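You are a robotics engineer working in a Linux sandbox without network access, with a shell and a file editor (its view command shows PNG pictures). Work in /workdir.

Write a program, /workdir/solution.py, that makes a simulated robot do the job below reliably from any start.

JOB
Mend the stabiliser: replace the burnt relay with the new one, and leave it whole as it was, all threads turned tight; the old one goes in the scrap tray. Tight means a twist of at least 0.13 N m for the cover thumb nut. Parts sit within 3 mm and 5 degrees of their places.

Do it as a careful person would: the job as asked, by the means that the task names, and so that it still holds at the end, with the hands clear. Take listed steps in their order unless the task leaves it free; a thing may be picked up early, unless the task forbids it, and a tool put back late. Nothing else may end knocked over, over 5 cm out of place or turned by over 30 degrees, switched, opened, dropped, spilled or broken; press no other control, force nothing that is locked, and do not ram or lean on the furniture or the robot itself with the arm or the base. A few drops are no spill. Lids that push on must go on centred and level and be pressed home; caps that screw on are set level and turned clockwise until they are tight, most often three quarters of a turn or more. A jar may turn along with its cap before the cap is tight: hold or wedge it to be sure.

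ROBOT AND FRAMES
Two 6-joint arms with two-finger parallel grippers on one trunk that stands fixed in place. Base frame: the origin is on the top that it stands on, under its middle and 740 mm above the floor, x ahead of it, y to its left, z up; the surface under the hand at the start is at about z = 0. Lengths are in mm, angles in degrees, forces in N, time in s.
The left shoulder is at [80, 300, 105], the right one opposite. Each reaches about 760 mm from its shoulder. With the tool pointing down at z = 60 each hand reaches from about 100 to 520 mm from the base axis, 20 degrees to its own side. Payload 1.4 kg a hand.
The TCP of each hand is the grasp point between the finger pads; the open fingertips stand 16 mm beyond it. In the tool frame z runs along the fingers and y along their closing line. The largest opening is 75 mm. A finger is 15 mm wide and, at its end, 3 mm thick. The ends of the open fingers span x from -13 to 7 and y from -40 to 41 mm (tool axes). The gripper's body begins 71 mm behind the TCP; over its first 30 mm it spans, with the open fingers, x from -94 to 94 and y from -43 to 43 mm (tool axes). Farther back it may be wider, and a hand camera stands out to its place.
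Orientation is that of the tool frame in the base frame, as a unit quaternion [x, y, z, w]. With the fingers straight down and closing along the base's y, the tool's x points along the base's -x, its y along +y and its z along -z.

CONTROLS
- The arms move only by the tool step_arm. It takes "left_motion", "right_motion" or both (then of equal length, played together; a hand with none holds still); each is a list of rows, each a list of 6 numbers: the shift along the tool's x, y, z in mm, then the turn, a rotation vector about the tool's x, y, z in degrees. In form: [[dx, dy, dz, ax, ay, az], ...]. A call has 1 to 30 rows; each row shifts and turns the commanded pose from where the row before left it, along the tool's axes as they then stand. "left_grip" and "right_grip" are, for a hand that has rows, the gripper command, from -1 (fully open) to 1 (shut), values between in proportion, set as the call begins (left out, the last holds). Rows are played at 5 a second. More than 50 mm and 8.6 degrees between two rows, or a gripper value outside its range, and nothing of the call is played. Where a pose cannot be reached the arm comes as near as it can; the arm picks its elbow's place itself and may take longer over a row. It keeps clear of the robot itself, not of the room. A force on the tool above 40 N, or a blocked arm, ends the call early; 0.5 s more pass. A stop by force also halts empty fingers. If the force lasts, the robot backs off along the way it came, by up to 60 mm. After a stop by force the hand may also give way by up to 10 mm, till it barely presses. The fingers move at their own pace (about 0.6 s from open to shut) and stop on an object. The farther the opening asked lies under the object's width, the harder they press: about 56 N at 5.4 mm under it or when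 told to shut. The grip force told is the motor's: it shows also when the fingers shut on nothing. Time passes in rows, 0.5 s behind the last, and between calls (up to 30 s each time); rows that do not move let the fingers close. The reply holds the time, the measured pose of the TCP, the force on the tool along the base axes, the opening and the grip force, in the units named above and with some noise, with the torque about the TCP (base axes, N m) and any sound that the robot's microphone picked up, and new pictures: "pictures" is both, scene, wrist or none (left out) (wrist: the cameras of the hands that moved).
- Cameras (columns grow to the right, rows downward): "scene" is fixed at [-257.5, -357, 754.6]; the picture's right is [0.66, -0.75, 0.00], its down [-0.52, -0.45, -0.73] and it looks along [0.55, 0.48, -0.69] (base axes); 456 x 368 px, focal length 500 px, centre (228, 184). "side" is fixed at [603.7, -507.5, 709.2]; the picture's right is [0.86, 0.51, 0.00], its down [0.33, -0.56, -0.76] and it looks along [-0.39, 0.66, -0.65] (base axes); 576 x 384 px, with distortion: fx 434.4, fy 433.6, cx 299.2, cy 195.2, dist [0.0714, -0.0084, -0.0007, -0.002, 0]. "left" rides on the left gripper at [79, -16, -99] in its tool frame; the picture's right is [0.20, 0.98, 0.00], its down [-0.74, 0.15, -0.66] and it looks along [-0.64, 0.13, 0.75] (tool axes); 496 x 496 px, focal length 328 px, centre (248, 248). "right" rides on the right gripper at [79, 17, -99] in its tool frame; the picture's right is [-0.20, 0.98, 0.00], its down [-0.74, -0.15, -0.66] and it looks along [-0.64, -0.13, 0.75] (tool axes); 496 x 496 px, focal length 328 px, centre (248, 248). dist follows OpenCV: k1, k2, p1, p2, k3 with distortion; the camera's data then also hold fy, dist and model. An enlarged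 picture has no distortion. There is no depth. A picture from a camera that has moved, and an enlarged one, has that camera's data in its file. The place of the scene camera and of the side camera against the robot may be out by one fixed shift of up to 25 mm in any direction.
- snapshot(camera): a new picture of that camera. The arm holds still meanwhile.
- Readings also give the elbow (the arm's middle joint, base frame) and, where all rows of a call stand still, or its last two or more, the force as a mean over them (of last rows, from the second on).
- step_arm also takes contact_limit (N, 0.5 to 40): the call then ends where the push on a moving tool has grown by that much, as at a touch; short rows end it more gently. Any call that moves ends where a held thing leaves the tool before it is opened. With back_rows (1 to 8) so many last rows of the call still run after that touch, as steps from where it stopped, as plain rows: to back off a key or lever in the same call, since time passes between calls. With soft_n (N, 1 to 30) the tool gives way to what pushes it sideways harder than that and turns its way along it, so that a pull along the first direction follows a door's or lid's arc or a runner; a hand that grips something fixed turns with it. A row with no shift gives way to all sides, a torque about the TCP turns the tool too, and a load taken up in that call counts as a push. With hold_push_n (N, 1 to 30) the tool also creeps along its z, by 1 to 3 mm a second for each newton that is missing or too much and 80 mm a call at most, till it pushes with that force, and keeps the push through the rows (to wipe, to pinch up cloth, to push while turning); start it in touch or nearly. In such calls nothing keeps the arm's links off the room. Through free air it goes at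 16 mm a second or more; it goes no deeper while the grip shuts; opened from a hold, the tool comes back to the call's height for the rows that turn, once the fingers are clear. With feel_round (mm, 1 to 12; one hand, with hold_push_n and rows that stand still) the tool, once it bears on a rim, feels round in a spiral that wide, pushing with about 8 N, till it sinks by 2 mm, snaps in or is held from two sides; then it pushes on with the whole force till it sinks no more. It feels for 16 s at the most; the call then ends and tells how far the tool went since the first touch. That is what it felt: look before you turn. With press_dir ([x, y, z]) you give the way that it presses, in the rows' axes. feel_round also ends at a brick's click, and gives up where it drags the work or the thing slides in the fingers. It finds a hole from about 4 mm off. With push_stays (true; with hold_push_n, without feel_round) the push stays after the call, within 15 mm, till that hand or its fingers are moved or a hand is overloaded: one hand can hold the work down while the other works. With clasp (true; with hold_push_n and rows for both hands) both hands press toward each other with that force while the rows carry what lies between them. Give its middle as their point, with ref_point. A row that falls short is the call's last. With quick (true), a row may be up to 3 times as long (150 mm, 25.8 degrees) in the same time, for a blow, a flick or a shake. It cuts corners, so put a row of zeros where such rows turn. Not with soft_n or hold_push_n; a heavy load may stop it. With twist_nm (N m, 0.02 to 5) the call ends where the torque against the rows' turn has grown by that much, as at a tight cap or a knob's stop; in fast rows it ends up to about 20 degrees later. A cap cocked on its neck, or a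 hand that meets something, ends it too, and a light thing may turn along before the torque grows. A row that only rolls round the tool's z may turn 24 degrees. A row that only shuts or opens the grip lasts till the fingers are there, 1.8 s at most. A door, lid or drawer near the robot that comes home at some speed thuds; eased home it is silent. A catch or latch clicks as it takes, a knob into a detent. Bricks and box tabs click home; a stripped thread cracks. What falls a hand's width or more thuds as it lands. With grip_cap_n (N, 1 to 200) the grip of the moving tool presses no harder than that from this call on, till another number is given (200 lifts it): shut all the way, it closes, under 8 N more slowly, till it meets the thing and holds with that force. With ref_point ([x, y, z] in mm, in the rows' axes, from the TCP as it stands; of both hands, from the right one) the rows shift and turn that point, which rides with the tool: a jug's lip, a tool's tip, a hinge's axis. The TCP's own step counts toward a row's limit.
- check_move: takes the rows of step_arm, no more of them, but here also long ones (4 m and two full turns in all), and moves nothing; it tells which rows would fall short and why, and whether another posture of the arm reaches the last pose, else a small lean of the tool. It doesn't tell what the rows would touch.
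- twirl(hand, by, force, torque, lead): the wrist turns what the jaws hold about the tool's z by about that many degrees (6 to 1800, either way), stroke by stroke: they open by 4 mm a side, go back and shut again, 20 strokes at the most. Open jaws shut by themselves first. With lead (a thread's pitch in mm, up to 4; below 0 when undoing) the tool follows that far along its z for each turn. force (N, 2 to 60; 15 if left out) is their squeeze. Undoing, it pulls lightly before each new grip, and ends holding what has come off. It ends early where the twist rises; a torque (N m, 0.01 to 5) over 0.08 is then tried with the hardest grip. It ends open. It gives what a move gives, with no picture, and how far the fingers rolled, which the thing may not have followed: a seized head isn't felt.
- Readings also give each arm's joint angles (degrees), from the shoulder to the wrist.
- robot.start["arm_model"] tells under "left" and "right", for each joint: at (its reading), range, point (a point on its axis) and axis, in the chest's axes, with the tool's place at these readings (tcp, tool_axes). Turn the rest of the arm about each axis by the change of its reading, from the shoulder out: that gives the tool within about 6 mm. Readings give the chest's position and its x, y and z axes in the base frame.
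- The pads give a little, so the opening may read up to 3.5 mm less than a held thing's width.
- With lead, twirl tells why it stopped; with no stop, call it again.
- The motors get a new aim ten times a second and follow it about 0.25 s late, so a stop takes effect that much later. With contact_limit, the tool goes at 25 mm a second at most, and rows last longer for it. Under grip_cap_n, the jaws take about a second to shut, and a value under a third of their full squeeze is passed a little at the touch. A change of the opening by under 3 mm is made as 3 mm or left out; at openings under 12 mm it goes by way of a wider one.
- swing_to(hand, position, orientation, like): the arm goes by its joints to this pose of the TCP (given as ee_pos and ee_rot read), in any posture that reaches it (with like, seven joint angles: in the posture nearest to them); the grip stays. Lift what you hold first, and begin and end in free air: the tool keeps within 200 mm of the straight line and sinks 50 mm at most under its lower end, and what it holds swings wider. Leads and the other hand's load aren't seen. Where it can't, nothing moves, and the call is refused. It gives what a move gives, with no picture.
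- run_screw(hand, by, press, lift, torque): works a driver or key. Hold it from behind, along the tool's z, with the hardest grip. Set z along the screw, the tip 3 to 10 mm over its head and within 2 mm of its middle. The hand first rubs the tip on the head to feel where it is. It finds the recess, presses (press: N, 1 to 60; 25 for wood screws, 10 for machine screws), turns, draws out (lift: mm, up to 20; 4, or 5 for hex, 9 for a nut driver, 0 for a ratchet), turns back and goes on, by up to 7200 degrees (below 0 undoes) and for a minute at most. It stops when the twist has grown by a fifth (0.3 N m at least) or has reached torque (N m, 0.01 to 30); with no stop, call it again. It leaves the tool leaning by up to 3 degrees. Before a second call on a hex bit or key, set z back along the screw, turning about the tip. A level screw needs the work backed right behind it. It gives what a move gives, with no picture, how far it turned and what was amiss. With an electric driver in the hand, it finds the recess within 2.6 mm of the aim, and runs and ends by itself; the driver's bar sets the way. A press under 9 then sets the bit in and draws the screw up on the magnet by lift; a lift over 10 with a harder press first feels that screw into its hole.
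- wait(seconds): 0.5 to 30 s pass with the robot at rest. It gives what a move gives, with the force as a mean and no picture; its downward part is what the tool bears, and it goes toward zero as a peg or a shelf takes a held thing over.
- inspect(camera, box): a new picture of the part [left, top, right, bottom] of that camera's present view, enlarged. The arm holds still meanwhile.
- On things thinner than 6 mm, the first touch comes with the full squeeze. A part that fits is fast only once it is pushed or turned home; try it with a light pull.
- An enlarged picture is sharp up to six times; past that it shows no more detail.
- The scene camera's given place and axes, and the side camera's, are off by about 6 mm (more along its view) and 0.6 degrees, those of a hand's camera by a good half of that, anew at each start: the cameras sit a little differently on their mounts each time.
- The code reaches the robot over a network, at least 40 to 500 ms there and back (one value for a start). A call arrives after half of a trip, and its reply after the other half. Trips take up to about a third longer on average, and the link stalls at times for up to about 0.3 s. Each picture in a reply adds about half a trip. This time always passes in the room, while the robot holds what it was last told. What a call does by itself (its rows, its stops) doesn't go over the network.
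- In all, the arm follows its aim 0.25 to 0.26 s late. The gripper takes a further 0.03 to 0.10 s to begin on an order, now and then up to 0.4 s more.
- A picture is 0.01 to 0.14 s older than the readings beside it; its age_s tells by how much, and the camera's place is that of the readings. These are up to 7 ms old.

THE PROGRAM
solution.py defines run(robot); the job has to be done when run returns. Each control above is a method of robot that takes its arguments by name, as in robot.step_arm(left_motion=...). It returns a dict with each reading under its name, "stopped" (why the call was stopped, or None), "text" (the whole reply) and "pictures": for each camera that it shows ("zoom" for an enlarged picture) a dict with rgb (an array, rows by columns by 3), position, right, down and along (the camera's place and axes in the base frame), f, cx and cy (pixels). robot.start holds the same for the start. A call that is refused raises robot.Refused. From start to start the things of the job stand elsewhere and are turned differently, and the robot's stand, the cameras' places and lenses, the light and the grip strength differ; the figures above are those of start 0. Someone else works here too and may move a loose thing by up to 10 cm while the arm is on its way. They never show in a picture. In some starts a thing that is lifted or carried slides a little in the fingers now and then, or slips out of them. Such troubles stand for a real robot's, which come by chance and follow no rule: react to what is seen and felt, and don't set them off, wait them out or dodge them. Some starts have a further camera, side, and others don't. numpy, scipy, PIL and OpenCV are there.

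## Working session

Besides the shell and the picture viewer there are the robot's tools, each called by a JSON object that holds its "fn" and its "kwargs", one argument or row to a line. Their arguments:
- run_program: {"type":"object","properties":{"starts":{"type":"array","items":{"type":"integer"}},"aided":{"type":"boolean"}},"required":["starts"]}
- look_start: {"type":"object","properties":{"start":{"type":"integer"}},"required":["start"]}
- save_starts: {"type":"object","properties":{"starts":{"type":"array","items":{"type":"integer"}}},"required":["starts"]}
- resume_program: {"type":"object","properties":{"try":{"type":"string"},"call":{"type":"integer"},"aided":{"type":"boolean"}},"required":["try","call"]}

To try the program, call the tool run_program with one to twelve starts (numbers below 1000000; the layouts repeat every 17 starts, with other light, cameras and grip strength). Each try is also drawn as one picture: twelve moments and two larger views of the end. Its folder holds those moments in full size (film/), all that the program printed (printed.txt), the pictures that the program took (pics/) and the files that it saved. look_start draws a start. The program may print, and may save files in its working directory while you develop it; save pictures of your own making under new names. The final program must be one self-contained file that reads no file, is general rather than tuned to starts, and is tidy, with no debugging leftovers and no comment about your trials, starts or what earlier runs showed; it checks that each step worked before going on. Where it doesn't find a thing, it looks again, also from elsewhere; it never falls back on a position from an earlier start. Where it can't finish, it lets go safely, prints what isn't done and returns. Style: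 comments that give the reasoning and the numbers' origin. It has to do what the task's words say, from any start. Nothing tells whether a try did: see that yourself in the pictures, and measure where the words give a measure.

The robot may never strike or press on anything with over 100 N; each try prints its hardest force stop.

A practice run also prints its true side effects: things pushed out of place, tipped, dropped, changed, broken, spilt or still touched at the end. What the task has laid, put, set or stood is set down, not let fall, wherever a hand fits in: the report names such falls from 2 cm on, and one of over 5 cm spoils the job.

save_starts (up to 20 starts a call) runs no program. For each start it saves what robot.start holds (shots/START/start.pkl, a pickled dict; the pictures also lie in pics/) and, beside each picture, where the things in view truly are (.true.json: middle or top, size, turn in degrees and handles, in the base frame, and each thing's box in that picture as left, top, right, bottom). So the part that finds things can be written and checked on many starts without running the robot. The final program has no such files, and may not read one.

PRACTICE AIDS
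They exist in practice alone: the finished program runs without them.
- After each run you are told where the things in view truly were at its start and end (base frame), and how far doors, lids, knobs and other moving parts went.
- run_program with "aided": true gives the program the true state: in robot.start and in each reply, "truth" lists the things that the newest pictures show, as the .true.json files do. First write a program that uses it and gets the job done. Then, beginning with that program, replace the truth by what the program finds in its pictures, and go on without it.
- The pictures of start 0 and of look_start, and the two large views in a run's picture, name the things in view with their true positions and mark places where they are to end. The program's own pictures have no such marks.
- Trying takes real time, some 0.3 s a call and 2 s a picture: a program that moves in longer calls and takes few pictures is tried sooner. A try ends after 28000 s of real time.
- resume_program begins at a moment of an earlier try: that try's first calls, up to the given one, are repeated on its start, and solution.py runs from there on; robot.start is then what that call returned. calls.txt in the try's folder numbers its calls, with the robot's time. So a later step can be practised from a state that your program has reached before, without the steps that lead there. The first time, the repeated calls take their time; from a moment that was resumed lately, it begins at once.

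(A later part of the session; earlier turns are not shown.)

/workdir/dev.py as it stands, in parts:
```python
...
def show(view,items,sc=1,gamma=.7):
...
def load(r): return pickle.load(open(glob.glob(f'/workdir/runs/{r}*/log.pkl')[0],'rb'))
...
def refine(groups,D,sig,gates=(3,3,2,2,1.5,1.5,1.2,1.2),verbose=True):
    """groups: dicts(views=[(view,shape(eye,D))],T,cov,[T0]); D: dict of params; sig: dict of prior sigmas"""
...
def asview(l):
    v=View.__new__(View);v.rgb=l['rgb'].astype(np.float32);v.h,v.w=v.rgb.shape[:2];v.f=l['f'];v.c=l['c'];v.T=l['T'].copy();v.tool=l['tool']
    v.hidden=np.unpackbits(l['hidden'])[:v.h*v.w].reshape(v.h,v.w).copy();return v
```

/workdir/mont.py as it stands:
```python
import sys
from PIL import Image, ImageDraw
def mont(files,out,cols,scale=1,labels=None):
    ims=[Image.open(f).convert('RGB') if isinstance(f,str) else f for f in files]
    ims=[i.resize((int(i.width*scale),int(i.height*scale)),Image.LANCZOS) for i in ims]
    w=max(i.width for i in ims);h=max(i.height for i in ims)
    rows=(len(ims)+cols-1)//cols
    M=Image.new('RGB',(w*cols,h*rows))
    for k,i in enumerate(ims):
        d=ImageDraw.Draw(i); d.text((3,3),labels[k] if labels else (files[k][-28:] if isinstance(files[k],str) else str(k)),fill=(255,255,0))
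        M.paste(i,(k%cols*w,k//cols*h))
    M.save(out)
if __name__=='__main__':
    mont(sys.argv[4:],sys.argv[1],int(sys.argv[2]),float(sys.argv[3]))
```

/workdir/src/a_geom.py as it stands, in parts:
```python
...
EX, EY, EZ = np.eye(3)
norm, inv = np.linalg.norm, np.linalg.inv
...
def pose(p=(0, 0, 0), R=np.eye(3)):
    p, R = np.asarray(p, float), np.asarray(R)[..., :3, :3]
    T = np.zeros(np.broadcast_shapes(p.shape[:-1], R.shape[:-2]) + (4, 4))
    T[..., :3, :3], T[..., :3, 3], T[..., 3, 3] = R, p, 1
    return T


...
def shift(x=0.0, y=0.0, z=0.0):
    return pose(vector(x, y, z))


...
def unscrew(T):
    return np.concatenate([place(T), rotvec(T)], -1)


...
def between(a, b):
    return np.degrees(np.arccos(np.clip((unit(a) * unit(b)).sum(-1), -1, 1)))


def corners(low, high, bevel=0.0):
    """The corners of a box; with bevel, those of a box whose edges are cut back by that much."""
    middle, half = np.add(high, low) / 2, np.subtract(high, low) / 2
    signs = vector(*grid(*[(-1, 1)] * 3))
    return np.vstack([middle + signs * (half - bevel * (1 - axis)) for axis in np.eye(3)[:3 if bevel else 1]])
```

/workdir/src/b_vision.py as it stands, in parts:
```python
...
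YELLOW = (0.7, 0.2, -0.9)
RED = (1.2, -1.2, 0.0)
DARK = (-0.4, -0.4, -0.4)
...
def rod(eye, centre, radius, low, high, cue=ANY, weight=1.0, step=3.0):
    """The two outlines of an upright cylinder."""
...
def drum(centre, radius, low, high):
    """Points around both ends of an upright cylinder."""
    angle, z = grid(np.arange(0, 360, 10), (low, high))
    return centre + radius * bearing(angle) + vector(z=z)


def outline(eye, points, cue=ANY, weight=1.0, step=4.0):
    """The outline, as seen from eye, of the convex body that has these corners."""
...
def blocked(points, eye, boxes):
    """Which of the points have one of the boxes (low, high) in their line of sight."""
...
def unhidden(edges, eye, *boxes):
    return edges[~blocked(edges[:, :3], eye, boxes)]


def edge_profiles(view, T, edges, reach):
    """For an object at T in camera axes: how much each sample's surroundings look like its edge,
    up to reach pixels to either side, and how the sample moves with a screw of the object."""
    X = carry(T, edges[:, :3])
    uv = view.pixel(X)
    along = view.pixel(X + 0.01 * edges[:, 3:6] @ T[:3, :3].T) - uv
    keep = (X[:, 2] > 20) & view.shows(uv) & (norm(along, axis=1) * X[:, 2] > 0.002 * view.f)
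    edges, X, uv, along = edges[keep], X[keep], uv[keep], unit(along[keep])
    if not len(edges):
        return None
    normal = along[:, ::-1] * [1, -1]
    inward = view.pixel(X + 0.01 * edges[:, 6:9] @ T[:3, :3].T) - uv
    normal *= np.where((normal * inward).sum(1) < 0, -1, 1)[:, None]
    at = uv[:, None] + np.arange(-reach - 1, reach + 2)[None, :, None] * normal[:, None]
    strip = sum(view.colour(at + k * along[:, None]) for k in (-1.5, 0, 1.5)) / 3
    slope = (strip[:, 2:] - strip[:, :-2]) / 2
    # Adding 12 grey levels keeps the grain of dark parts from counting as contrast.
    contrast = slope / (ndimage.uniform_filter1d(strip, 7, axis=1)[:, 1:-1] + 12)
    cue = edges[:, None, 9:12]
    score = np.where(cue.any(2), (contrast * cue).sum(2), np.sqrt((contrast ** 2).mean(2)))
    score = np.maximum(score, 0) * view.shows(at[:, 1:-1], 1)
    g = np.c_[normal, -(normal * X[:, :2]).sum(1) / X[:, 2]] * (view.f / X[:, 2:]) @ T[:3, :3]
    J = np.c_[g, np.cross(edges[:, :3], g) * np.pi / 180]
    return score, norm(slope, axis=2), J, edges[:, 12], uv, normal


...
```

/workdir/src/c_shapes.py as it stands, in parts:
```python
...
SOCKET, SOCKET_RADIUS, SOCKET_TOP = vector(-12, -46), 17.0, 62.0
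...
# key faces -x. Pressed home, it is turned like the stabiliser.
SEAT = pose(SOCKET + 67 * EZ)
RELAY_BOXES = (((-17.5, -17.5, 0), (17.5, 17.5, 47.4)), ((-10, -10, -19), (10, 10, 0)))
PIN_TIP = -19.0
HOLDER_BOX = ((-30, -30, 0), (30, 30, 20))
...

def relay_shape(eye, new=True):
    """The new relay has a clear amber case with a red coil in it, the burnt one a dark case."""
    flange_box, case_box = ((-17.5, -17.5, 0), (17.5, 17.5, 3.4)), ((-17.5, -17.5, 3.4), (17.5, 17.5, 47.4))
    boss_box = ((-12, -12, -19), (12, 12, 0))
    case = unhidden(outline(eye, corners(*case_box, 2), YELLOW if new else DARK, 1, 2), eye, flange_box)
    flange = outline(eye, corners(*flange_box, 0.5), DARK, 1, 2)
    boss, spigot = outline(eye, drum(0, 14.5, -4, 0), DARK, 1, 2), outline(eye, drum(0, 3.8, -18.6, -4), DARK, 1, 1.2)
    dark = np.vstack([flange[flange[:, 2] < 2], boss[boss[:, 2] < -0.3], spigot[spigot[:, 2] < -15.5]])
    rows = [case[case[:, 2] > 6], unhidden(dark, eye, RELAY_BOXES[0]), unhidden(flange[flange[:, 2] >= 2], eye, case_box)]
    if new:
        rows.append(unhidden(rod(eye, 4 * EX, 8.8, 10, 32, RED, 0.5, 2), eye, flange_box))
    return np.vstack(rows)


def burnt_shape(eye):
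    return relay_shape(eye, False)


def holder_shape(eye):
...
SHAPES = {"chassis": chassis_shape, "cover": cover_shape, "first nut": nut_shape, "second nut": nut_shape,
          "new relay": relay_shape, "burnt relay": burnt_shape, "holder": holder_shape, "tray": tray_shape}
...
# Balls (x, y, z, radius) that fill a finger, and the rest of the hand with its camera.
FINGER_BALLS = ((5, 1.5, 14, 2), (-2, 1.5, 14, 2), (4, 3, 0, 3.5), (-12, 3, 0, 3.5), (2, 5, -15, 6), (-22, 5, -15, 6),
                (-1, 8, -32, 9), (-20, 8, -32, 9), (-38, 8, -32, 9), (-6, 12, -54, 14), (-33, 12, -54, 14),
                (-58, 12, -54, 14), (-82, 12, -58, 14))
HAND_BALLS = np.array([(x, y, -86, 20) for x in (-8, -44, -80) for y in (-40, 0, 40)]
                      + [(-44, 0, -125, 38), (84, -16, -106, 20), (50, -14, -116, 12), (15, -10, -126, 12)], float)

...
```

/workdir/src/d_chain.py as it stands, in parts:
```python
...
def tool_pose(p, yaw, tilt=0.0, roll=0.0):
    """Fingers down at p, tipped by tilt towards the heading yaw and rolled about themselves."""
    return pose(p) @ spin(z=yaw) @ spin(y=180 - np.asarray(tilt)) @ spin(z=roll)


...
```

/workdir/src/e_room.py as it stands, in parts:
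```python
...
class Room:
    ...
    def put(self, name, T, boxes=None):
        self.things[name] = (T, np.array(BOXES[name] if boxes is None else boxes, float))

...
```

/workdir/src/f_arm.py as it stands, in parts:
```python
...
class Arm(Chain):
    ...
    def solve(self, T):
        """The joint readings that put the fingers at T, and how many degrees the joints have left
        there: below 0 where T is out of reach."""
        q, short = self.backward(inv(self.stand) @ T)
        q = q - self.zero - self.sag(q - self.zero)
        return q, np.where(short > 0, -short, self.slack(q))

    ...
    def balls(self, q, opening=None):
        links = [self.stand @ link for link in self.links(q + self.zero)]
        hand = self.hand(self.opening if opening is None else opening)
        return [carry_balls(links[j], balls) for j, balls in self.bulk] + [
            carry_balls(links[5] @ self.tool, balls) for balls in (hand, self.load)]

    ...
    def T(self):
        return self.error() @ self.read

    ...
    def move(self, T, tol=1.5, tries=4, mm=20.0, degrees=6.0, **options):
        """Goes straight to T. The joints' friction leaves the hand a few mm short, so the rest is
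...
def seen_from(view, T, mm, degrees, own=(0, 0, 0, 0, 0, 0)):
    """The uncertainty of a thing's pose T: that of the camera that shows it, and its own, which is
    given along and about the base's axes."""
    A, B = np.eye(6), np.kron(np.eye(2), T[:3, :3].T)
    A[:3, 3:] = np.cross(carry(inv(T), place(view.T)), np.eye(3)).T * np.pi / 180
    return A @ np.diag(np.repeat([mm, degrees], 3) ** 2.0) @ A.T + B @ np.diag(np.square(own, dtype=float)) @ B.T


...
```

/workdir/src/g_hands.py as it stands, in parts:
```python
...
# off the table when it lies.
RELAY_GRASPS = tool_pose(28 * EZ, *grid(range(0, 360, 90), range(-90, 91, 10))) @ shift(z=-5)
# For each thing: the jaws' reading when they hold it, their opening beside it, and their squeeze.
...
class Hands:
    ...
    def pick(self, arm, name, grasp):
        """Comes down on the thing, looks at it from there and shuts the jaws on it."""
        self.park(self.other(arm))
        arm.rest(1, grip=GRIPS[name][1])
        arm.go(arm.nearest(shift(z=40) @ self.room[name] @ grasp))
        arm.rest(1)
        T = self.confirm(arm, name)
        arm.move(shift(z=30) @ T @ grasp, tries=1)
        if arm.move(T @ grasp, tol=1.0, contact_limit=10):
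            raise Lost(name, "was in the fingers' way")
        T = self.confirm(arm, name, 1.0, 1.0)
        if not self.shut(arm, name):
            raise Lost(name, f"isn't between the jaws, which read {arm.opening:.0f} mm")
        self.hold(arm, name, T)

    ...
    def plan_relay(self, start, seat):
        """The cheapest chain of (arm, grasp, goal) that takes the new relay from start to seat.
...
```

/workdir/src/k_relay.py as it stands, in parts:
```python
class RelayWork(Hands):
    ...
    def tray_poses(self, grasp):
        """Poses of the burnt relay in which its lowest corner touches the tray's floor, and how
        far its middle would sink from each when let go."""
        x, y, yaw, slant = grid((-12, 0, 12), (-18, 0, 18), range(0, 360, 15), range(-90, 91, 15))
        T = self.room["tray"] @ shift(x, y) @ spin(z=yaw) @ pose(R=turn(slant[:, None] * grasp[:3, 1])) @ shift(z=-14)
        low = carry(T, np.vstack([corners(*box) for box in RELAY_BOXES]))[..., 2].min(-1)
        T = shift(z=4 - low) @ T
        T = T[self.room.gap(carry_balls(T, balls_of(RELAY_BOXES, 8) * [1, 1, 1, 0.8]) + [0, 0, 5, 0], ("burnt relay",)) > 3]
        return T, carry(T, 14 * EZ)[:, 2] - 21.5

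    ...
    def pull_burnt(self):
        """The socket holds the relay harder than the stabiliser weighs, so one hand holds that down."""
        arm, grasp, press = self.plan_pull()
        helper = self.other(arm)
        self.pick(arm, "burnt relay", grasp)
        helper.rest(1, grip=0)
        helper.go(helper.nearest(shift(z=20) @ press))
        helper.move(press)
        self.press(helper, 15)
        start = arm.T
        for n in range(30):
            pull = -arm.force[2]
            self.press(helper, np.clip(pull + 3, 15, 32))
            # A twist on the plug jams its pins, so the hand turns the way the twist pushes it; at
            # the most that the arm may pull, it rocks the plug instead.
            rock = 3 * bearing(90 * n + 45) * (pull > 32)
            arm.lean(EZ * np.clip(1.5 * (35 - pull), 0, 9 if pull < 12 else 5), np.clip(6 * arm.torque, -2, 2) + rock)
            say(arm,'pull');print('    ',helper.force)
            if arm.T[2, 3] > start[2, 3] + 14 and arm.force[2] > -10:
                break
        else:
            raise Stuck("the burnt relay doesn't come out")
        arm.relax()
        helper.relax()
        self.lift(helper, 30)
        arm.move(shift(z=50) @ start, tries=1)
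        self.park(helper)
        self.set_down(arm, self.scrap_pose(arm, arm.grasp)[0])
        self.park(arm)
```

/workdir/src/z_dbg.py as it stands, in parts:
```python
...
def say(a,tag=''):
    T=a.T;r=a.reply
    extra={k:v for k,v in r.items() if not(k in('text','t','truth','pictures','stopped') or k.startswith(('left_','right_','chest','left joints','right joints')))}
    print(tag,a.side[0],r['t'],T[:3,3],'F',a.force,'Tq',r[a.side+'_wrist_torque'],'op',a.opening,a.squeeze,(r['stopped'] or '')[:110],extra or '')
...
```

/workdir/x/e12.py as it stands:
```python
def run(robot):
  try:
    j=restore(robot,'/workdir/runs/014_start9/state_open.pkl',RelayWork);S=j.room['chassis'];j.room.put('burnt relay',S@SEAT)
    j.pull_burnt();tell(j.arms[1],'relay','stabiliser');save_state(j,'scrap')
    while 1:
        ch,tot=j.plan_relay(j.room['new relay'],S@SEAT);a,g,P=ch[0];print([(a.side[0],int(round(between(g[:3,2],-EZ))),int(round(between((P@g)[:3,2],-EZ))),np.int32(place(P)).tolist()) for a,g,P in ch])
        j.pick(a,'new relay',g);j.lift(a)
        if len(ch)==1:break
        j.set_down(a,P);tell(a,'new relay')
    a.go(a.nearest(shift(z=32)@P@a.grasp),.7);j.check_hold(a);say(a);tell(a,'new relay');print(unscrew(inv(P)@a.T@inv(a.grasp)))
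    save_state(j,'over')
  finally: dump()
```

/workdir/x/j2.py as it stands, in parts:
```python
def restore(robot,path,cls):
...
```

```bash
cd /workdir && head -24 runs/020_start9/printed.txt | cut -c1-200
```

```text
  [0] see:burnt relay 0.72 91 [-1.1  1.  -0.7 -0.1  0.3  0.5]
  [1] see:burnt relay 0.61 59 [ 1.5 -1.  -0.1 -0.  -0.2 -0.6]
pull r 528.1 [241.2 -35.6  99.6] F [-2.5 -2.6 -5.4] Tq [0.17, -0.01, -0.02] op 34.3 56.9  
     [-1.1  6.  14.8]
pull r 529.5 [241.6 -35.8 100.1] F [ -0.7  -1.  -10.4] Tq [0.2, -0.13, -0.03] op 34.3 56.9  
     [-1.1  6.  14.8]
pull r 530.9 [241.7 -35.6 100.6] F [ -0.9  -1.1 -14.6] Tq [0.25, -0.11, -0.01] op 34.3 57.0  
     [-1.1  6.  14.8]
pull r 536.6 [242.3 -35.7 101.1] F [  3.    4.7 -11.6] Tq [0.13, -0.09, -0.07] op 34.3 56.2  
     [-2.   7.9 17. ]
pull r 538.0 [242.3 -35.8 101.6] F [  3.    5.  -16.7] Tq [0.23, -0.14, -0.01] op 34.3 56.8  
     [-2.   7.9 17. ]
pull r 543.6 [242.4 -36.1 101.9] F [  5.1   7.7 -16.1] Tq [0.2, -0.15, 0.02] op 34.3 56.7  
     [-2.6 10.2 19.7]
pull r 545.0 [242.  -36.6 103.9] F [  5.    8.3 -17.2] Tq [0.21, -0.18, 0.0] op 34.3 57.0  
     [-2.6 10.2 19.7]
pull r 546.5 [241.3 -37.3 106.1] F [  4.7   8.1 -18.5] Tq [0.27, -0.19, 0.03] op 34.3 57.1  
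     [-2.6 10.2 19.7]
pull r 550.7 [239.7 -36.4 150.1] F [0.8 2.6 1.5] Tq [-0.07, 0.01, -0.03] op 34.3 56.7  
     [-4.  10.9 21. ]
  [2] check_hold:burnt relay 0.6 43 [-0.4 -1.4  0.6  2.  -0.4  0.1]
   truth [('stabiliser cover', [250.0, -514.0, 53.0], 132.0, 0), ('new relay', [303.0, 280.0, 18.0], 1.0, 90), ('burnt relay', [260.0, -205.0, 22.0], -54.0, 90), ('relay holder', [223.0, 210.0, 10.0],
STATE scrap t 586.4
[('l', 90, 0, [360, 209, 17]), ('r', 50, 50, [241, -35, 66])]
```

View /workdir/runs/020_start9/film.png

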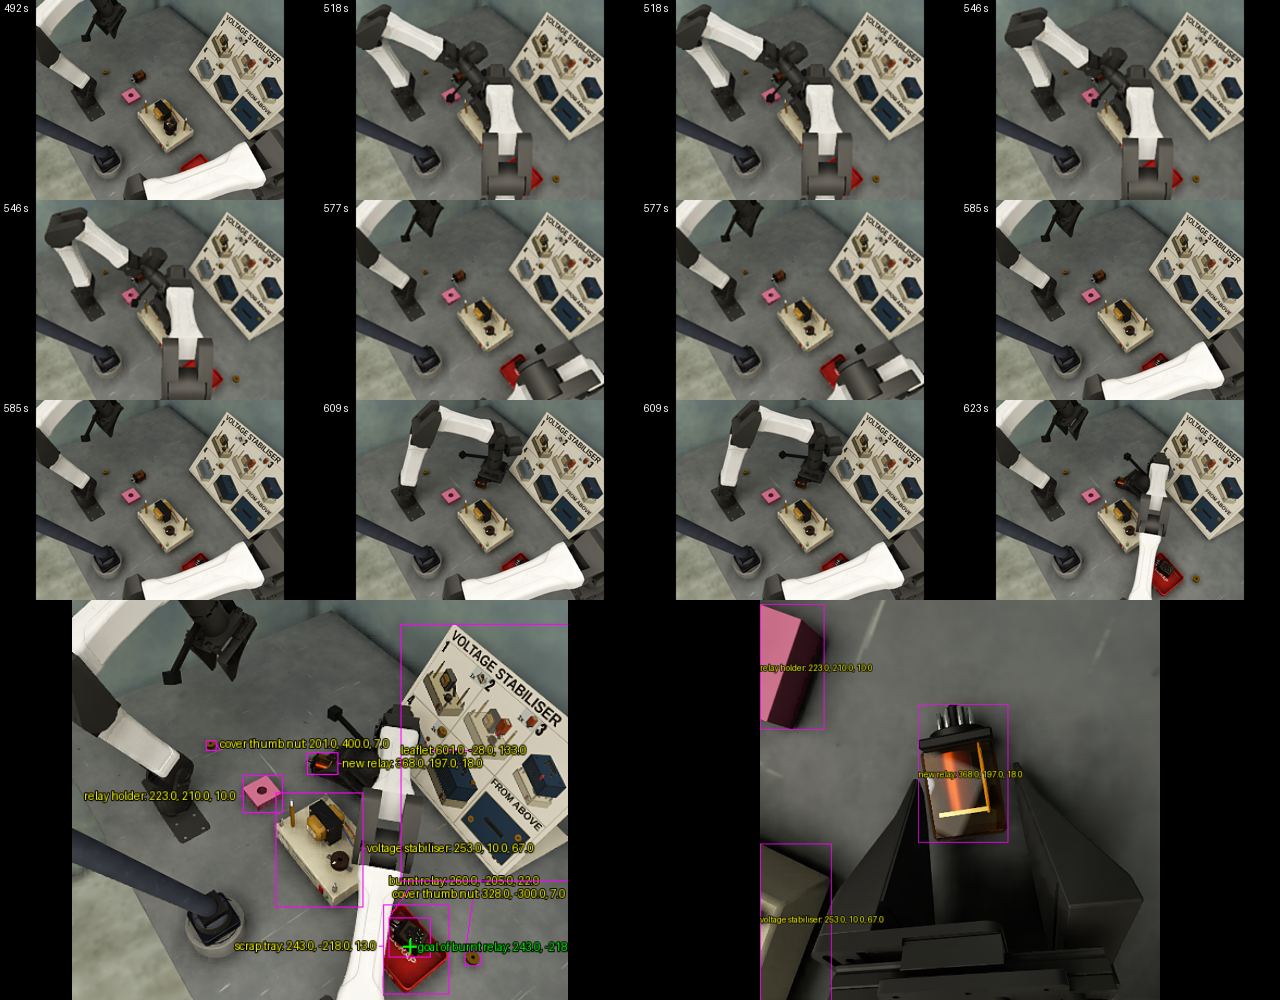

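```bash
cd /workdir && cat >> dev.py <<'E'
def shows(r,idx=None,cols=4,sc=.9,out='v/a.png'):
    L=load(r);ims=[];lab=[]
    for i,l in enumerate(L):
        if idx is not None and i not in idx:continue
        n=l['tag'].split(':')[-1];sh=SHAPES.get(n)
        ims.append(show(asview(l),[(sh,l['fit'])] if sh and 'fit' in l else []));lab.append(f"{i} {l['tag']} {l.get('quality',0):.2f}")
    mont(ims,out,cols,sc,lab)
E
python3 -c "
exec(open('dev.py').read());shows('020')"; tail -5 runs/020_start9/calls.txt
```

```text
305 619.1 s step_arm
306 619.9 s step_arm
307 620.0 s inspect
308 620.9 s step_arm
309 622.9 s step_arm
```

View /workdir/v/a.png

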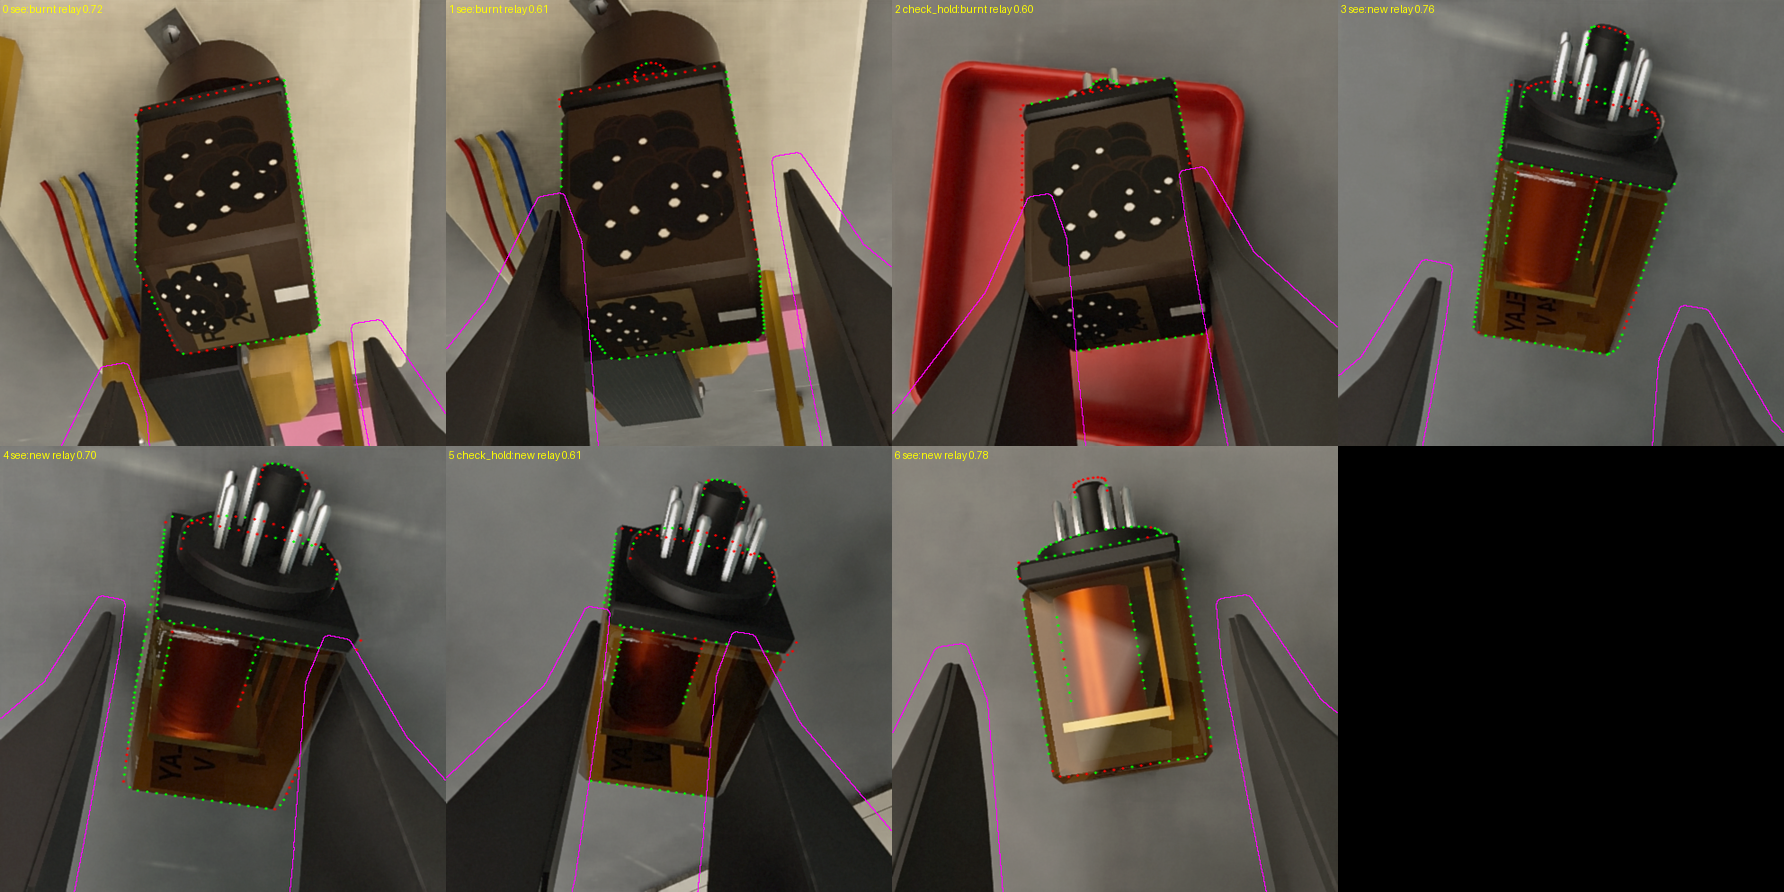

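```bash
cd /workdir && cat > off.py <<'E'
exec(open('/workdir/dev.py').read());exec(open('/workdir/src/z_dbg.py').read());_f=fit_edges;exec(open('/workdir/x/j2.py').read());fit_edges=_f
class Fake:
    def __init__(s,start):s.start=start
def offline(path,cls=None):
    st=pickle.load(open(path,'rb'));return restore(Fake(st['start']),path,cls or Hands)
E
cat > t27.py <<'E'
exec(open('off.py').read())
j=offline('runs/020_start9/state_scrap.pkl',RelayWork);S=j.room['chassis']
L=load('020');j.room.put('new relay',L[6]['fit'])
ch,tot=j.plan_relay(j.room['new relay'],S@SEAT);a,g,P=ch[0];T=j.room['new relay']@g
print(T,between(T[:3,2],-EZ));q=a.solve(T)[0];print(q)
B=a.balls(q,50)
for b in B[:4]:print(np.round(b[:,2]-b[:,3]))
print(unscrew(inv(L[6]['guess'])@L[6]['fit']),L[6]['fit'][:3,3])
E
python3 t27.py
```

```text
[[ -0.4   0.9  -0.3 375.5]
 [  0.7   0.5   0.6 185.4]
 [  0.6   0.   -0.8  20.3]
 [  0.    0.    0.    1. ]] 40.10165020789821
[ 44.   66.   41.2  59.4  49.7 103.6]
[ 98. 116. 134. 151. 169.]
[229. 215. 202. 189. 175. 162.]
[ 87. 100.]
[ 21.  16.  29.  19.  37.  21.  45.  33.  21.  54.  36.  20.   7.  20.  15.  28.  18.  36.  20.  44.  31.  20.  52.  34.  18.   6.  71.  70.  69.  47.  46.  46.  24.
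  23.  22.  58. 145. 139. 123.]
[-0.3  1.  -2.1 -0.1 -0.6  0.2] [359.2 212.   16.5]
```

```bash
cd /workdir && sed -i 's/links = \[self.stand @ link for link in self.links(q + self.zero)\]/links = [self.stand @ link for link in self.links(q + self.zero + self.sag(q))]/' src/f_arm.py && cat > t28.py <<'E'
exec(open('dev.py').read())
def against(E,eye,*boxes):return blocked(E[:,:3],2*E[:,None,:3]-eye,boxes)
def shp(eye,D,new=True):
    w,f=D['w'],D['fw']
    fb,cb=((-f,-f,0),(f,f,D['fh'])),((-w,-w,D['fh']),(w,w,D['top']))
    case=outline(eye,corners((-w,-w,0),cb[1],D['bev']),YELLOW if new else DARK,1,2);case=unhidden(case[case[:,2]>6],eye,fb)
    fl=outline(eye,corners(*fb,D['fbev']),DARK,1,2)
    boss=outline(eye,drum(0,D['br'],D['bz'],0),DARK,1,2);sp=outline(eye,drum(0,D['sr'],D['sz'],-4),DARK,1,1.2)
    ends=np.vstack([boss[boss[:,2]<-.3],sp[sp[:,2]<-15.5]]);ends=ends[~against(ends,eye,fb,cb)]
    low=unhidden(fl[fl[:,2]<2],eye,((-11,-11,-19),(11,11,0)),((-14.5,-8,-4),(14.5,8,0)),((-8,-14.5,-4),(8,14.5,0)));low=low[~against(low,eye,((-14.5,-8,-4),(14.5,8,0)),((-8,-14.5,-4),(8,14.5,0)))]
    rows=[case,unhidden(np.vstack([ends,low]),eye,fb,cb),unhidden(fl[fl[:,2]>=2],eye,cb)]
    if new:rows.append(unhidden(rod(eye,D['cx']*EX,D['cr'],10,32,RED,.5,2),eye,fb))
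    return np.vstack(rows)
G=[]
for v,T in pickle.load(open('relayviews.pkl','rb')):G.append(dict(views=[(v,shp)],T=T,cov=seen_from(v,T,1.5,.4,[1,1,.3,.3,.3,1])))
for l in load('020')[3:7]:
    v=asview(l);G.append(dict(views=[(v,shp)],T=l['fit'],cov=seen_from(v,l['fit'],2.5,.6,[1,1,.3,.3,.3,1])))
for l in load('020')[:3]+load('015')[1:16:2]:
    v=asview(l);G.append(dict(views=[(v,lambda e,D:shp(e,D,False))],T=l['fit'],cov=seen_from(v,l['fit'],2.5,.6,[1,1,.3,.3,.3,1])))
D=dict(w=17.5,fw=17.5,fh=3.4,top=47.4,bev=1.5,fbev=.5,br=14.5,bz=-4,sr=3.8,sz=-18.6,cx=4,cr=8.8)
D=refine(G,D,{**{k:1 for k in D},'w':.02},gates=(8,6,5,4,3,3,2,2,1.5,1.5))
ims=[show(g['views'][0][0],[(lambda e:g['views'][0][1](e,D),g['T'])]) for g in G]
mont(ims[30:38],'v/a.png',4,.9);mont(ims[0:24:3],'v/b.png',4,.9)
for g in G[30:38]:print(unscrew(inv(g['T0'])@g['T']))
E
python3 t28.py
```

```text
rms 0.321 w=17.47(0.01) fw=17.39(0.02) fh=4.43(0.05) top=48.43(0.05) bev=1.89(0.03) fbev=0.59(0.03) br=14.76(0.04) bz=-3.92(0.04) sr=3.66(0.03) sz=-17.86(0.04) cx=3.95(0.03) cr=8.84(0.02)
[ 0.08 -0.59 -1.34 -0.51  0.03  0.29]
[ 0.15  0.48 -0.62  0.05 -0.18 -0.15]
[ 0.14  0.48 -0.62  0.06 -0.37  0.15]
[ 0.02 -0.06  0.08  0.19 -0.04 -0.03]
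[-0.11 -0.28 -0.98 -0.23  0.1   0.02]
[ 0.04 -0.31 -0.97 -0.01 -0.17 -0.41]
[-0.06  0.89 -1.5  -0.68 -0.33 -0.06]
[-0.22  0.19 -1.06  0.28  0.3   0.16]
```

View /workdir/v/a.png

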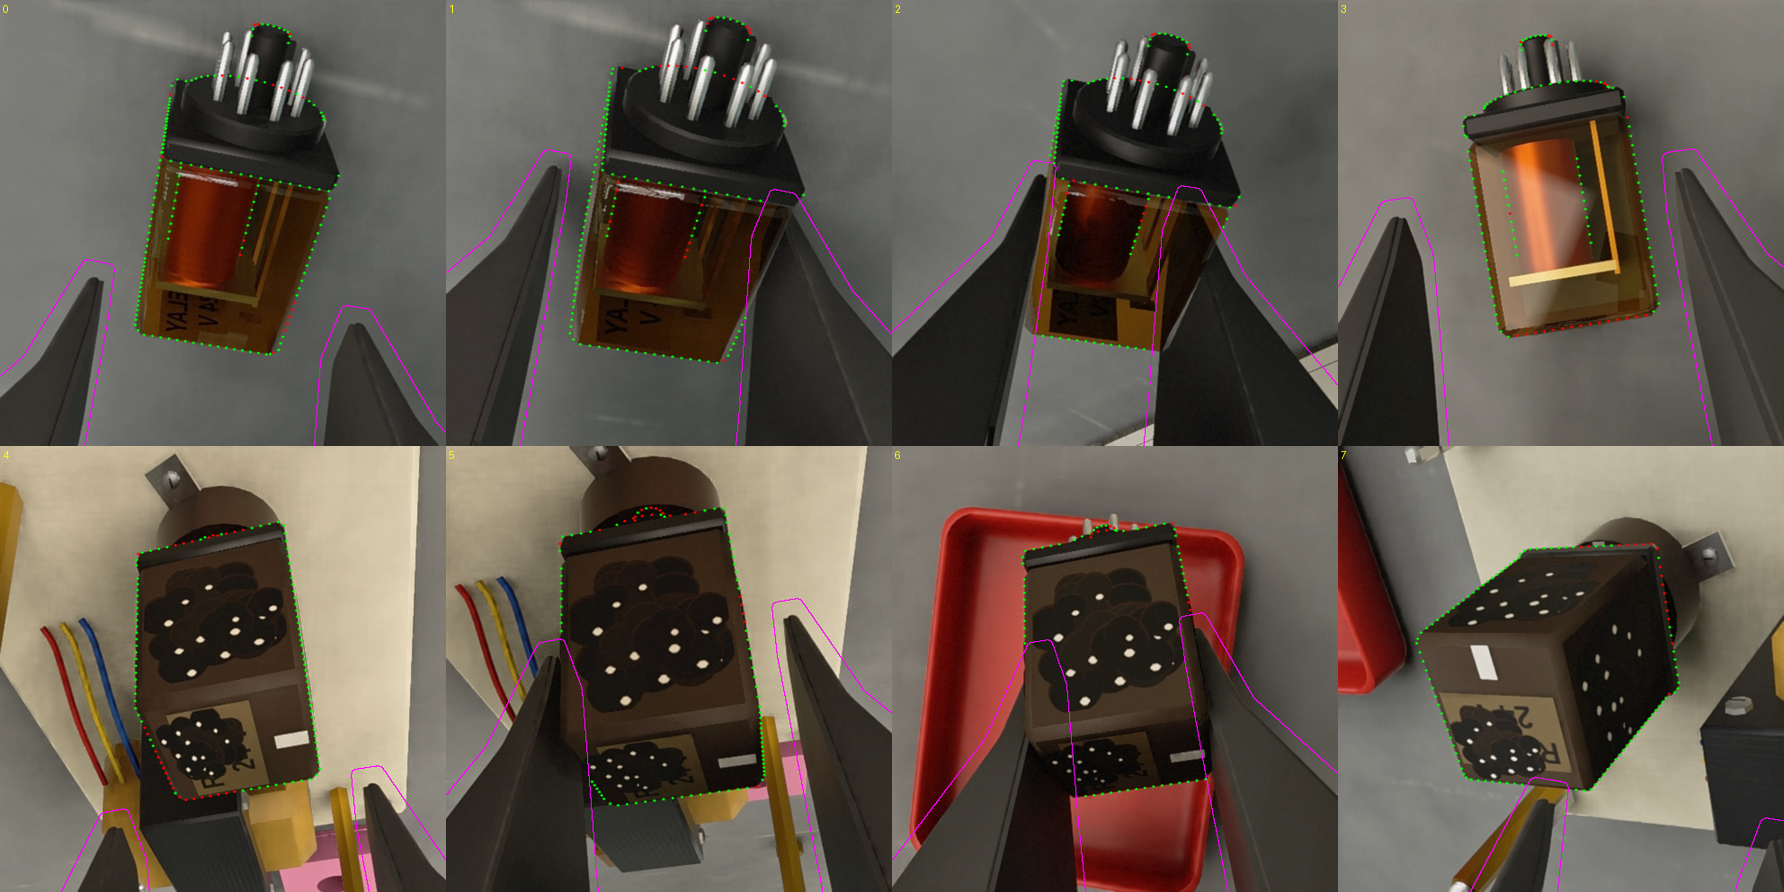

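```bash
cd /workdir && python3 - <<'E'
s=open('src/c_shapes.py').read()
a=s.index('def relay_shape');b=s.index('def burnt_shape')
s=s[:a]+'''def relay_shape(eye, new=True):
    """The new relay has a clear amber case with a red coil in it, the burnt one a dark case.
    Flange, boss and spigot are all black, so their edges show only against other things."""
    flange_box, case_box = ((-17.4, -17.4, 0), (17.4, 17.4, 4.4)), ((-17.5, -17.5, 4.4), RELAY_BOXES[0][1])
    plug_boxes = ((-14.5, -8, -4), (14.5, 8, 0)), ((-8, -14.5, -4), (8, 14.5, 0)), RELAY_BOXES[1]
    case = outline(eye, corners(*RELAY_BOXES[0], 1.9), YELLOW if new else DARK, 1, 2)
    flange = outline(eye, corners(*flange_box, 0.6), DARK, 1, 2)
    boss = outline(eye, drum(0, 14.7, -3.9, 0), DARK, 1, 2)
    spigot = outline(eye, drum(0, 3.7, PIN_TIP, -4), DARK, 1, 1.2)
    rows = [unhidden(case[case[:, 2] > 6], eye, flange_box), unhidden(flange[flange[:, 2] >= 2], eye, case_box),
            apart(unhidden(flange[flange[:, 2] < 2], eye, case_box), eye, *plug_boxes),
            apart(np.vstack([boss[boss[:, 2] < -0.3], spigot[spigot[:, 2] < -15]]), eye, flange_box, case_box)]
    if new:
        rows.append(unhidden(rod(eye, 4 * EX, 8.8, 10, 32, RED, 0.5, 2), eye, flange_box))
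    return np.vstack(rows)


'''+s[b:]
s=s.replace("SEAT = pose(SOCKET + 67 * EZ)","SEAT = pose(SOCKET + 66 * EZ)")
s=s.replace("RELAY_BOXES = (((-17.5, -17.5, 0), (17.5, 17.5, 47.4)), ((-10, -10, -19), (10, 10, 0)))\nPIN_TIP = -19.0","RELAY_MIDDLE, RELAY_TOP, PIN_TIP = 15.2, 48.4, -17.9\nRELAY_BOXES = (((-17.5, -17.5, 0), (17.5, 17.5, RELAY_TOP)), ((-10, -10, PIN_TIP), (10, 10, 0)))")
s=s.replace("""FINGER_BALLS = ((5, 1.5, 14, 2), (-2, 1.5, 14, 2), (4, 3, 0, 3.5), (-12, 3, 0, 3.5), (2, 5, -15, 6), (-22, 5, -15, 6),
                (-1, 8, -32, 9), (-20, 8, -32, 9), (-38, 8, -32, 9), (-6, 12, -54, 14), (-33, 12, -54, 14),
                (-58, 12, -54, 14), (-82, 12, -58, 14))
HAND_BALLS = np.array([(x, y, -86, 20) for x in (-8, -44, -80) for y in (-40, 0, 40)]
                      + [(-44, 0, -125, 38), (84, -16, -106, 20), (50, -14, -116, 12), (15, -10, -126, 12)], float)""",
"""FINGER_BALLS = ((5, 1.5, 14, 2.5), (-3, 1.5, 14, 2.5), (4, 3, 0, 4), (-14, 3, 0, 4.5), (2, 5, -15, 7), (-24, 5, -15, 8),
                (-1, 8, -32, 11), (-20, 8, -32, 11), (-38, 8, -32, 12), (-6, 12, -54, 17), (-33, 12, -54, 17),
                (-58, 12, -54, 17), (-80, 12, -59, 17))
HAND_BALLS = np.array([(x, y, -86, 24) for x in (-8, -44, -80) for y in (-40, 0, 40)]
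                      + [(-44, 0, -125, 42), (84, -16, -106, 25), (50, -14, -116, 15), (15, -10, -126, 15)], float)""")
open('src/c_shapes.py','w').write(s)
s=open('src/b_vision.py').read()
s=s.replace('''def edge_profiles''','''def apart(edges, eye, *boxes):
    """The samples that have none of the boxes before them or behind them."""
    edges = unhidden(edges, eye, *boxes)
    return unhidden(edges, 2 * edges[:, None, :3] - eye, *boxes)


def edge_profiles''',1)
open('src/b_vision.py','w').write(s)
s=open('src/g_hands.py').read()
s=s.replace("@ shift(z=-14)","@ shift(z=-RELAY_MIDDLE)").replace("tool_pose(28 * EZ,","tool_pose(29 * EZ,")
s=s.replace("""        if arm.move(T @ grasp, tol=1.0, contact_limit=10):
""","""        if arm.move(T @ grasp, tol=1.0, contact_limit=10):
            say(arm,'STOP');print(unscrew(inv(T@grasp)@arm.T))
""")
open('src/g_hands.py','w').write(s)
s=open('src/k_relay.py').read()
s=s.replace("@ shift(z=-14)","@ shift(z=-RELAY_MIDDLE)").replace("14 * EZ","RELAY_MIDDLE * EZ")
s=s.replace("""            say(arm,'pull');print('    ',helper.force)
""","""            print('pull',arm.force,arm.torque*10,helper.force)
""")
open('src/k_relay.py','w').write(s)
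E
python3 t26.py 2>&1 | cut -c1-170; ./mk.sh x/j2.py x/e12.py
```

```text
0 100 209.0 0.7 [('l', 90, 0, [150, 490, 17]), ('l', 60, 60, [223, 210, 24]), ('l', 20, 20, [241, -36, 66])]
0 0 9.0 1.4 [('l', 90, 0, [150, 490, 17]), ('l', 60, 60, [223, 210, 24]), ('l', 20, 20, [241, -36, 66])]
1 100 209.7 0.6 [('r', 80, 10, [290, -280, 17]), ('l', 50, 50, [173, 260, 24]), ('l', 10, 10, [191, 14, 66])]
1 0 9.7 1.1 [('r', 80, 10, [290, -280, 17]), ('l', 50, 50, [173, 260, 24]), ('l', 10, 10, [191, 14, 66])]
2 100 206.0 0.6 [('l', 60, 60, [223, 110, 24]), ('r', 10, 10, [241, -136, 66])]
2 0 6.0 1.3 [('l', 60, 60, [223, 110, 24]), ('r', 10, 10, [241, -136, 66])]
3 100 205.9 0.6 [('l', 50, 50, [223, 210, 24]), ('l', 20, 20, [241, -36, 66])]
3 0 5.9 1.2 [('l', 50, 50, [223, 210, 24]), ('l', 20, 20, [241, -36, 66])]
4 100 208.9 0.6 [('l', 90, 0, [220, 560, 17]), ('l', 50, 50, [223, 210, 24]), ('l', 20, 20, [241, -36, 66])]
4 0 8.9 1.2 [('l', 90, 0, [220, 560, 17]), ('l', 50, 50, [223, 210, 24]), ('l', 20, 20, [241, -36, 66])]
5 100 206.0 0.6 [('l', 50, 50, [223, 210, 24]), ('l', 20, 20, [241, -36, 66])]
5 0 6.0 1.3 [('l', 50, 50, [223, 210, 24]), ('l', 20, 20, [241, -36, 66])]
6 no hand can bring the new relay to the socket
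6 no hand can bring the new relay to the socket
7 100 208.8 0.6 [('l', 90, 0, [289, 210, 17]), ('r', 50, 50, [223, 110, 24]), ('r', 10, 10, [241, -136, 66])]
7 0 8.8 1.3 [('l', 90, 0, [289, 210, 17]), ('r', 50, 50, [223, 110, 24]), ('r', 10, 10, [241, -136, 66])]
8 100 208.9 0.7 [('r', 90, 0, [290, -490, 17]), ('r', 60, 60, [173, 210, 24]), ('r', 20, 20, [191, -36, 66])]
8 0 8.9 1.4 [('r', 90, 0, [290, -490, 17]), ('r', 60, 60, [173, 210, 24]), ('r', 20, 20, [191, -36, 66])]
9 100 209.0 0.7 [('l', 90, 0, [150, 490, 17]), ('l', 60, 60, [223, 210, 24]), ('l', 20, 20, [241, -36, 66])]
9 0 9.0 1.3 [('l', 90, 0, [150, 490, 17]), ('l', 60, 60, [223, 210, 24]), ('l', 20, 20, [241, -36, 66])]
10 100 206.7 0.6 [('l', 50, 50, [173, 260, 24]), ('l', 10, 10, [191, 14, 66])]
10 0 6.7 1.1 [('l', 50, 50, [173, 260, 24]), ('l', 10, 10, [191, 14, 66])]
11 100 208.8 0.6 [('r', 90, 0, [80, -560, 17]), ('r', 60, 60, [223, 110, 24]), ('r', 10, 10, [241, -136, 66])]
11 0 8.8 1.3 [('r', 90, 0, [80, -560, 17]), ('r', 60, 60, [223, 110, 24]), ('r', 10, 10, [241, -136, 66])]
12 100 209.0 0.6 [('l', 90, 0, [360, 490, 17]), ('l', 50, 50, [223, 210, 24]), ('l', 20, 20, [241, -36, 66])]
12 0 9.0 1.2 [('l', 90, 0, [360, 490, 17]), ('l', 50, 50, [223, 210, 24]), ('l', 20, 20, [241, -36, 66])]
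13 no hand can bring the new relay to the socket
13 no hand can bring the new relay to the socket
14 100 206.0 0.5 [('l', 50, 50, [223, 210, 24]), ('l', 20, 20, [241, -36, 66])]
14 0 6.0 1.0 [('l', 50, 50, [223, 210, 24]), ('l', 20, 20, [241, -36, 66])]
15 100 209.0 0.5 [('l', 90, 0, [290, 350, 17]), ('l', 60, 60, [223, 210, 24]), ('l', 20, 20, [241, -36, 66])]
15 0 9.0 1.0 [('l', 90, 0, [290, 350, 17]), ('l', 60, 60, [223, 210, 24]), ('l', 20, 20, [241, -36, 66])]
16 no hand can bring the new relay to the socket
16 no hand can bring the new relay to the socket
```

{"fn": "resume_program", "kwargs": {
  "try": "014_start9",
  "call": 225,
  "aided": true
}}

```text
start 9: the program ran to its end; ended at 676 s after 126 calls; force stops 0; side effects: wj relay is still touched; picture: runs/021_start9/film.png
truly, at the start (base frame, mm): stabiliser cover middle [253.0, 10.0, 99.0], turned -90.0 degrees; new relay middle [303.0, 280.0, 18.0], turned 1.0 degrees; cover thumb nut middle [289.0, -62.0, 129.0], turned -90.0 degrees; cover thumb nut middle [217.0, 82.0, 129.0], turned -90.0 degrees; scrap top [238.0, -220.0, 4.0], turned -90.0 degrees; scrap tray middle [238.0, -220.0, 13.0], turned -90.0 degrees; relay holder middle [223.0, 210.0, 10.0], turned -90.0 degrees; voltage stabiliser middle [253.0, 10.0, 67.0], turned -90.0 degrees; leaflet middle [601.0, -28.0, 133.0], turned -97.0 degrees
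truly, at the end (base frame, mm): stabiliser cover middle [250.0, -514.0, 53.0], turned 132.0 degrees; new relay middle [238.0, -35.0, 125.0], turned -90.0 degrees; cover thumb nut middle [328.0, -300.0, 7.0], turned -52.0 degrees; cover thumb nut middle [201.0, 400.0, 7.0], turned -21.0 degrees; burnt relay middle [227.0, -236.0, 27.0], turned 46.0 degrees; scrap top [237.0, -222.0, 4.0], turned -89.0 degrees; voltage stabiliser middle [253.0, 10.0, 67.0], turned -90.0 degrees; scrap tray middle [237.0, -222.0, 13.0], turned -89.0 degrees; relay holder middle [224.0, 211.0, 10.0], turned -90.0 degrees; leaflet middle [601.0, -28.0, 133.0], turned -97.0 degrees
  [0] see:burnt relay 0.9 95 [-0.4 -0.5 -0.3 -0.  -0.1 -0.1]
  [1] see:burnt relay 0.92 80 [ 1.3 -1.3 -0.3 -0.1  0.  -0.6]
pull [-1.  -4.6 -5.4] [ 1.3 -0.3  0.3] [-2.   5.2 14.9]
pull [-2.1 -4.7 -9.9] [ 1.5 -0.7  0.1] [-2.   5.2 14.9]
pull [ -0.5  -1.8 -14.9] [ 1.8 -1.4  0.4] [-2.   5.2 14.9]
pull [  2.3   5.1 -11.5] [ 1.  -1.  -0.1] [-1.5  5.  17.2]
pull [  2.7   2.4 -18.5] [ 2.2 -1.6  0. ] [-1.5  5.  17.2]
pull [  5.5   7.1 -17.9] [ 1.6 -1.5  0. ] [-1.9  8.5 20.6]
pull [  4.    6.2 -17.8] [ 2.2 -1.3 -0.2] [-1.9  8.5 20.6]
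pull [-0.7 -3.3 -3.5] [ 0.9  0.1 -0.4] [-1.9  8.5 20.6]
  [2] check_hold:burnt relay 0.77 48 [ 0.4 -0.   0.  -0.  -0.6  0.1]
   truth [('stabiliser cover', [250.0, -514.0, 53.0], 132.0, 0), ('new relay', [303.0, 280.0, 18.0], 1.0, 90), ('burnt relay', [227.0, -236.0, 27.0], 46.0, 62), ('relay holder', [223.0, 210.0, 10.0], -90.0, 0), ('voltage stabiliser', [253.0, 10.0, 67.0], -90.0, 0)]
STATE scrap t 590.4
[('l', 90, 0, [290, 490, 17]), ('l', 60, 60, [223, 210, 24]), ('l', 20, 20, [241, -35, 65])]
  [3] see:new relay 0.87 165 [-0.5  0.1 -0.5 -0.5 -0.6  0.3]
  [4] see:new relay 0.77 118 [ 0.3 -0.4 -0.   0.4  0.2 -0. ]
  [5] check_hold:new relay 0.8 98 [-0.   0.6  0.6  0.2 -0.3 -0.2]
   truth [('new relay', [279.0, 499.0, 18.0], 141.0, 90)]
[('l', 60, 60, [223, 210, 24]), ('l', 20, 20, [241, -35, 65])]
  [6] see:new relay 0.71 89 [ 0.4 -0.6  0.1  0.1 -0.3 -0. ]
  [7] see:new relay 0.77 95 [ 0.1 -0.5 -0.6  0.1  0.1  0.1]
  [8] check_hold:new relay 0.81 73 [-0.4 -0.3 -0.2  0.8  0.   0.5]
   truth [('new relay', [225.0, 208.0, 40.0], -166.0, 0)]
[('l', 20, 20, [241, -35, 65])]
  [9] see:new relay 0.56 69 [ 3.   2.4 -1.3  0.2  0.1 -0.4]
  [10] see:new relay 0.63 71 [ 1.9 -0.3  1.4 -0.  -0.2 -0. ]
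  [11] check_hold:new relay 0.72 60 [-2.1  1.4  1.5  0.3  0.2  0.2]
 l 674.5 [236.9 -34.5 141.6] F [-0.7  3.  -0.5] Tq [0.03, 0.08, 0.0] op 34.3 56.7  
   truth [('new relay', [238.0, -35.0, 125.0], -90.0, 1)]
[-2.8  0.3 43.9 -0.6 -0.5  0.2]
STATE over t 676.1
```

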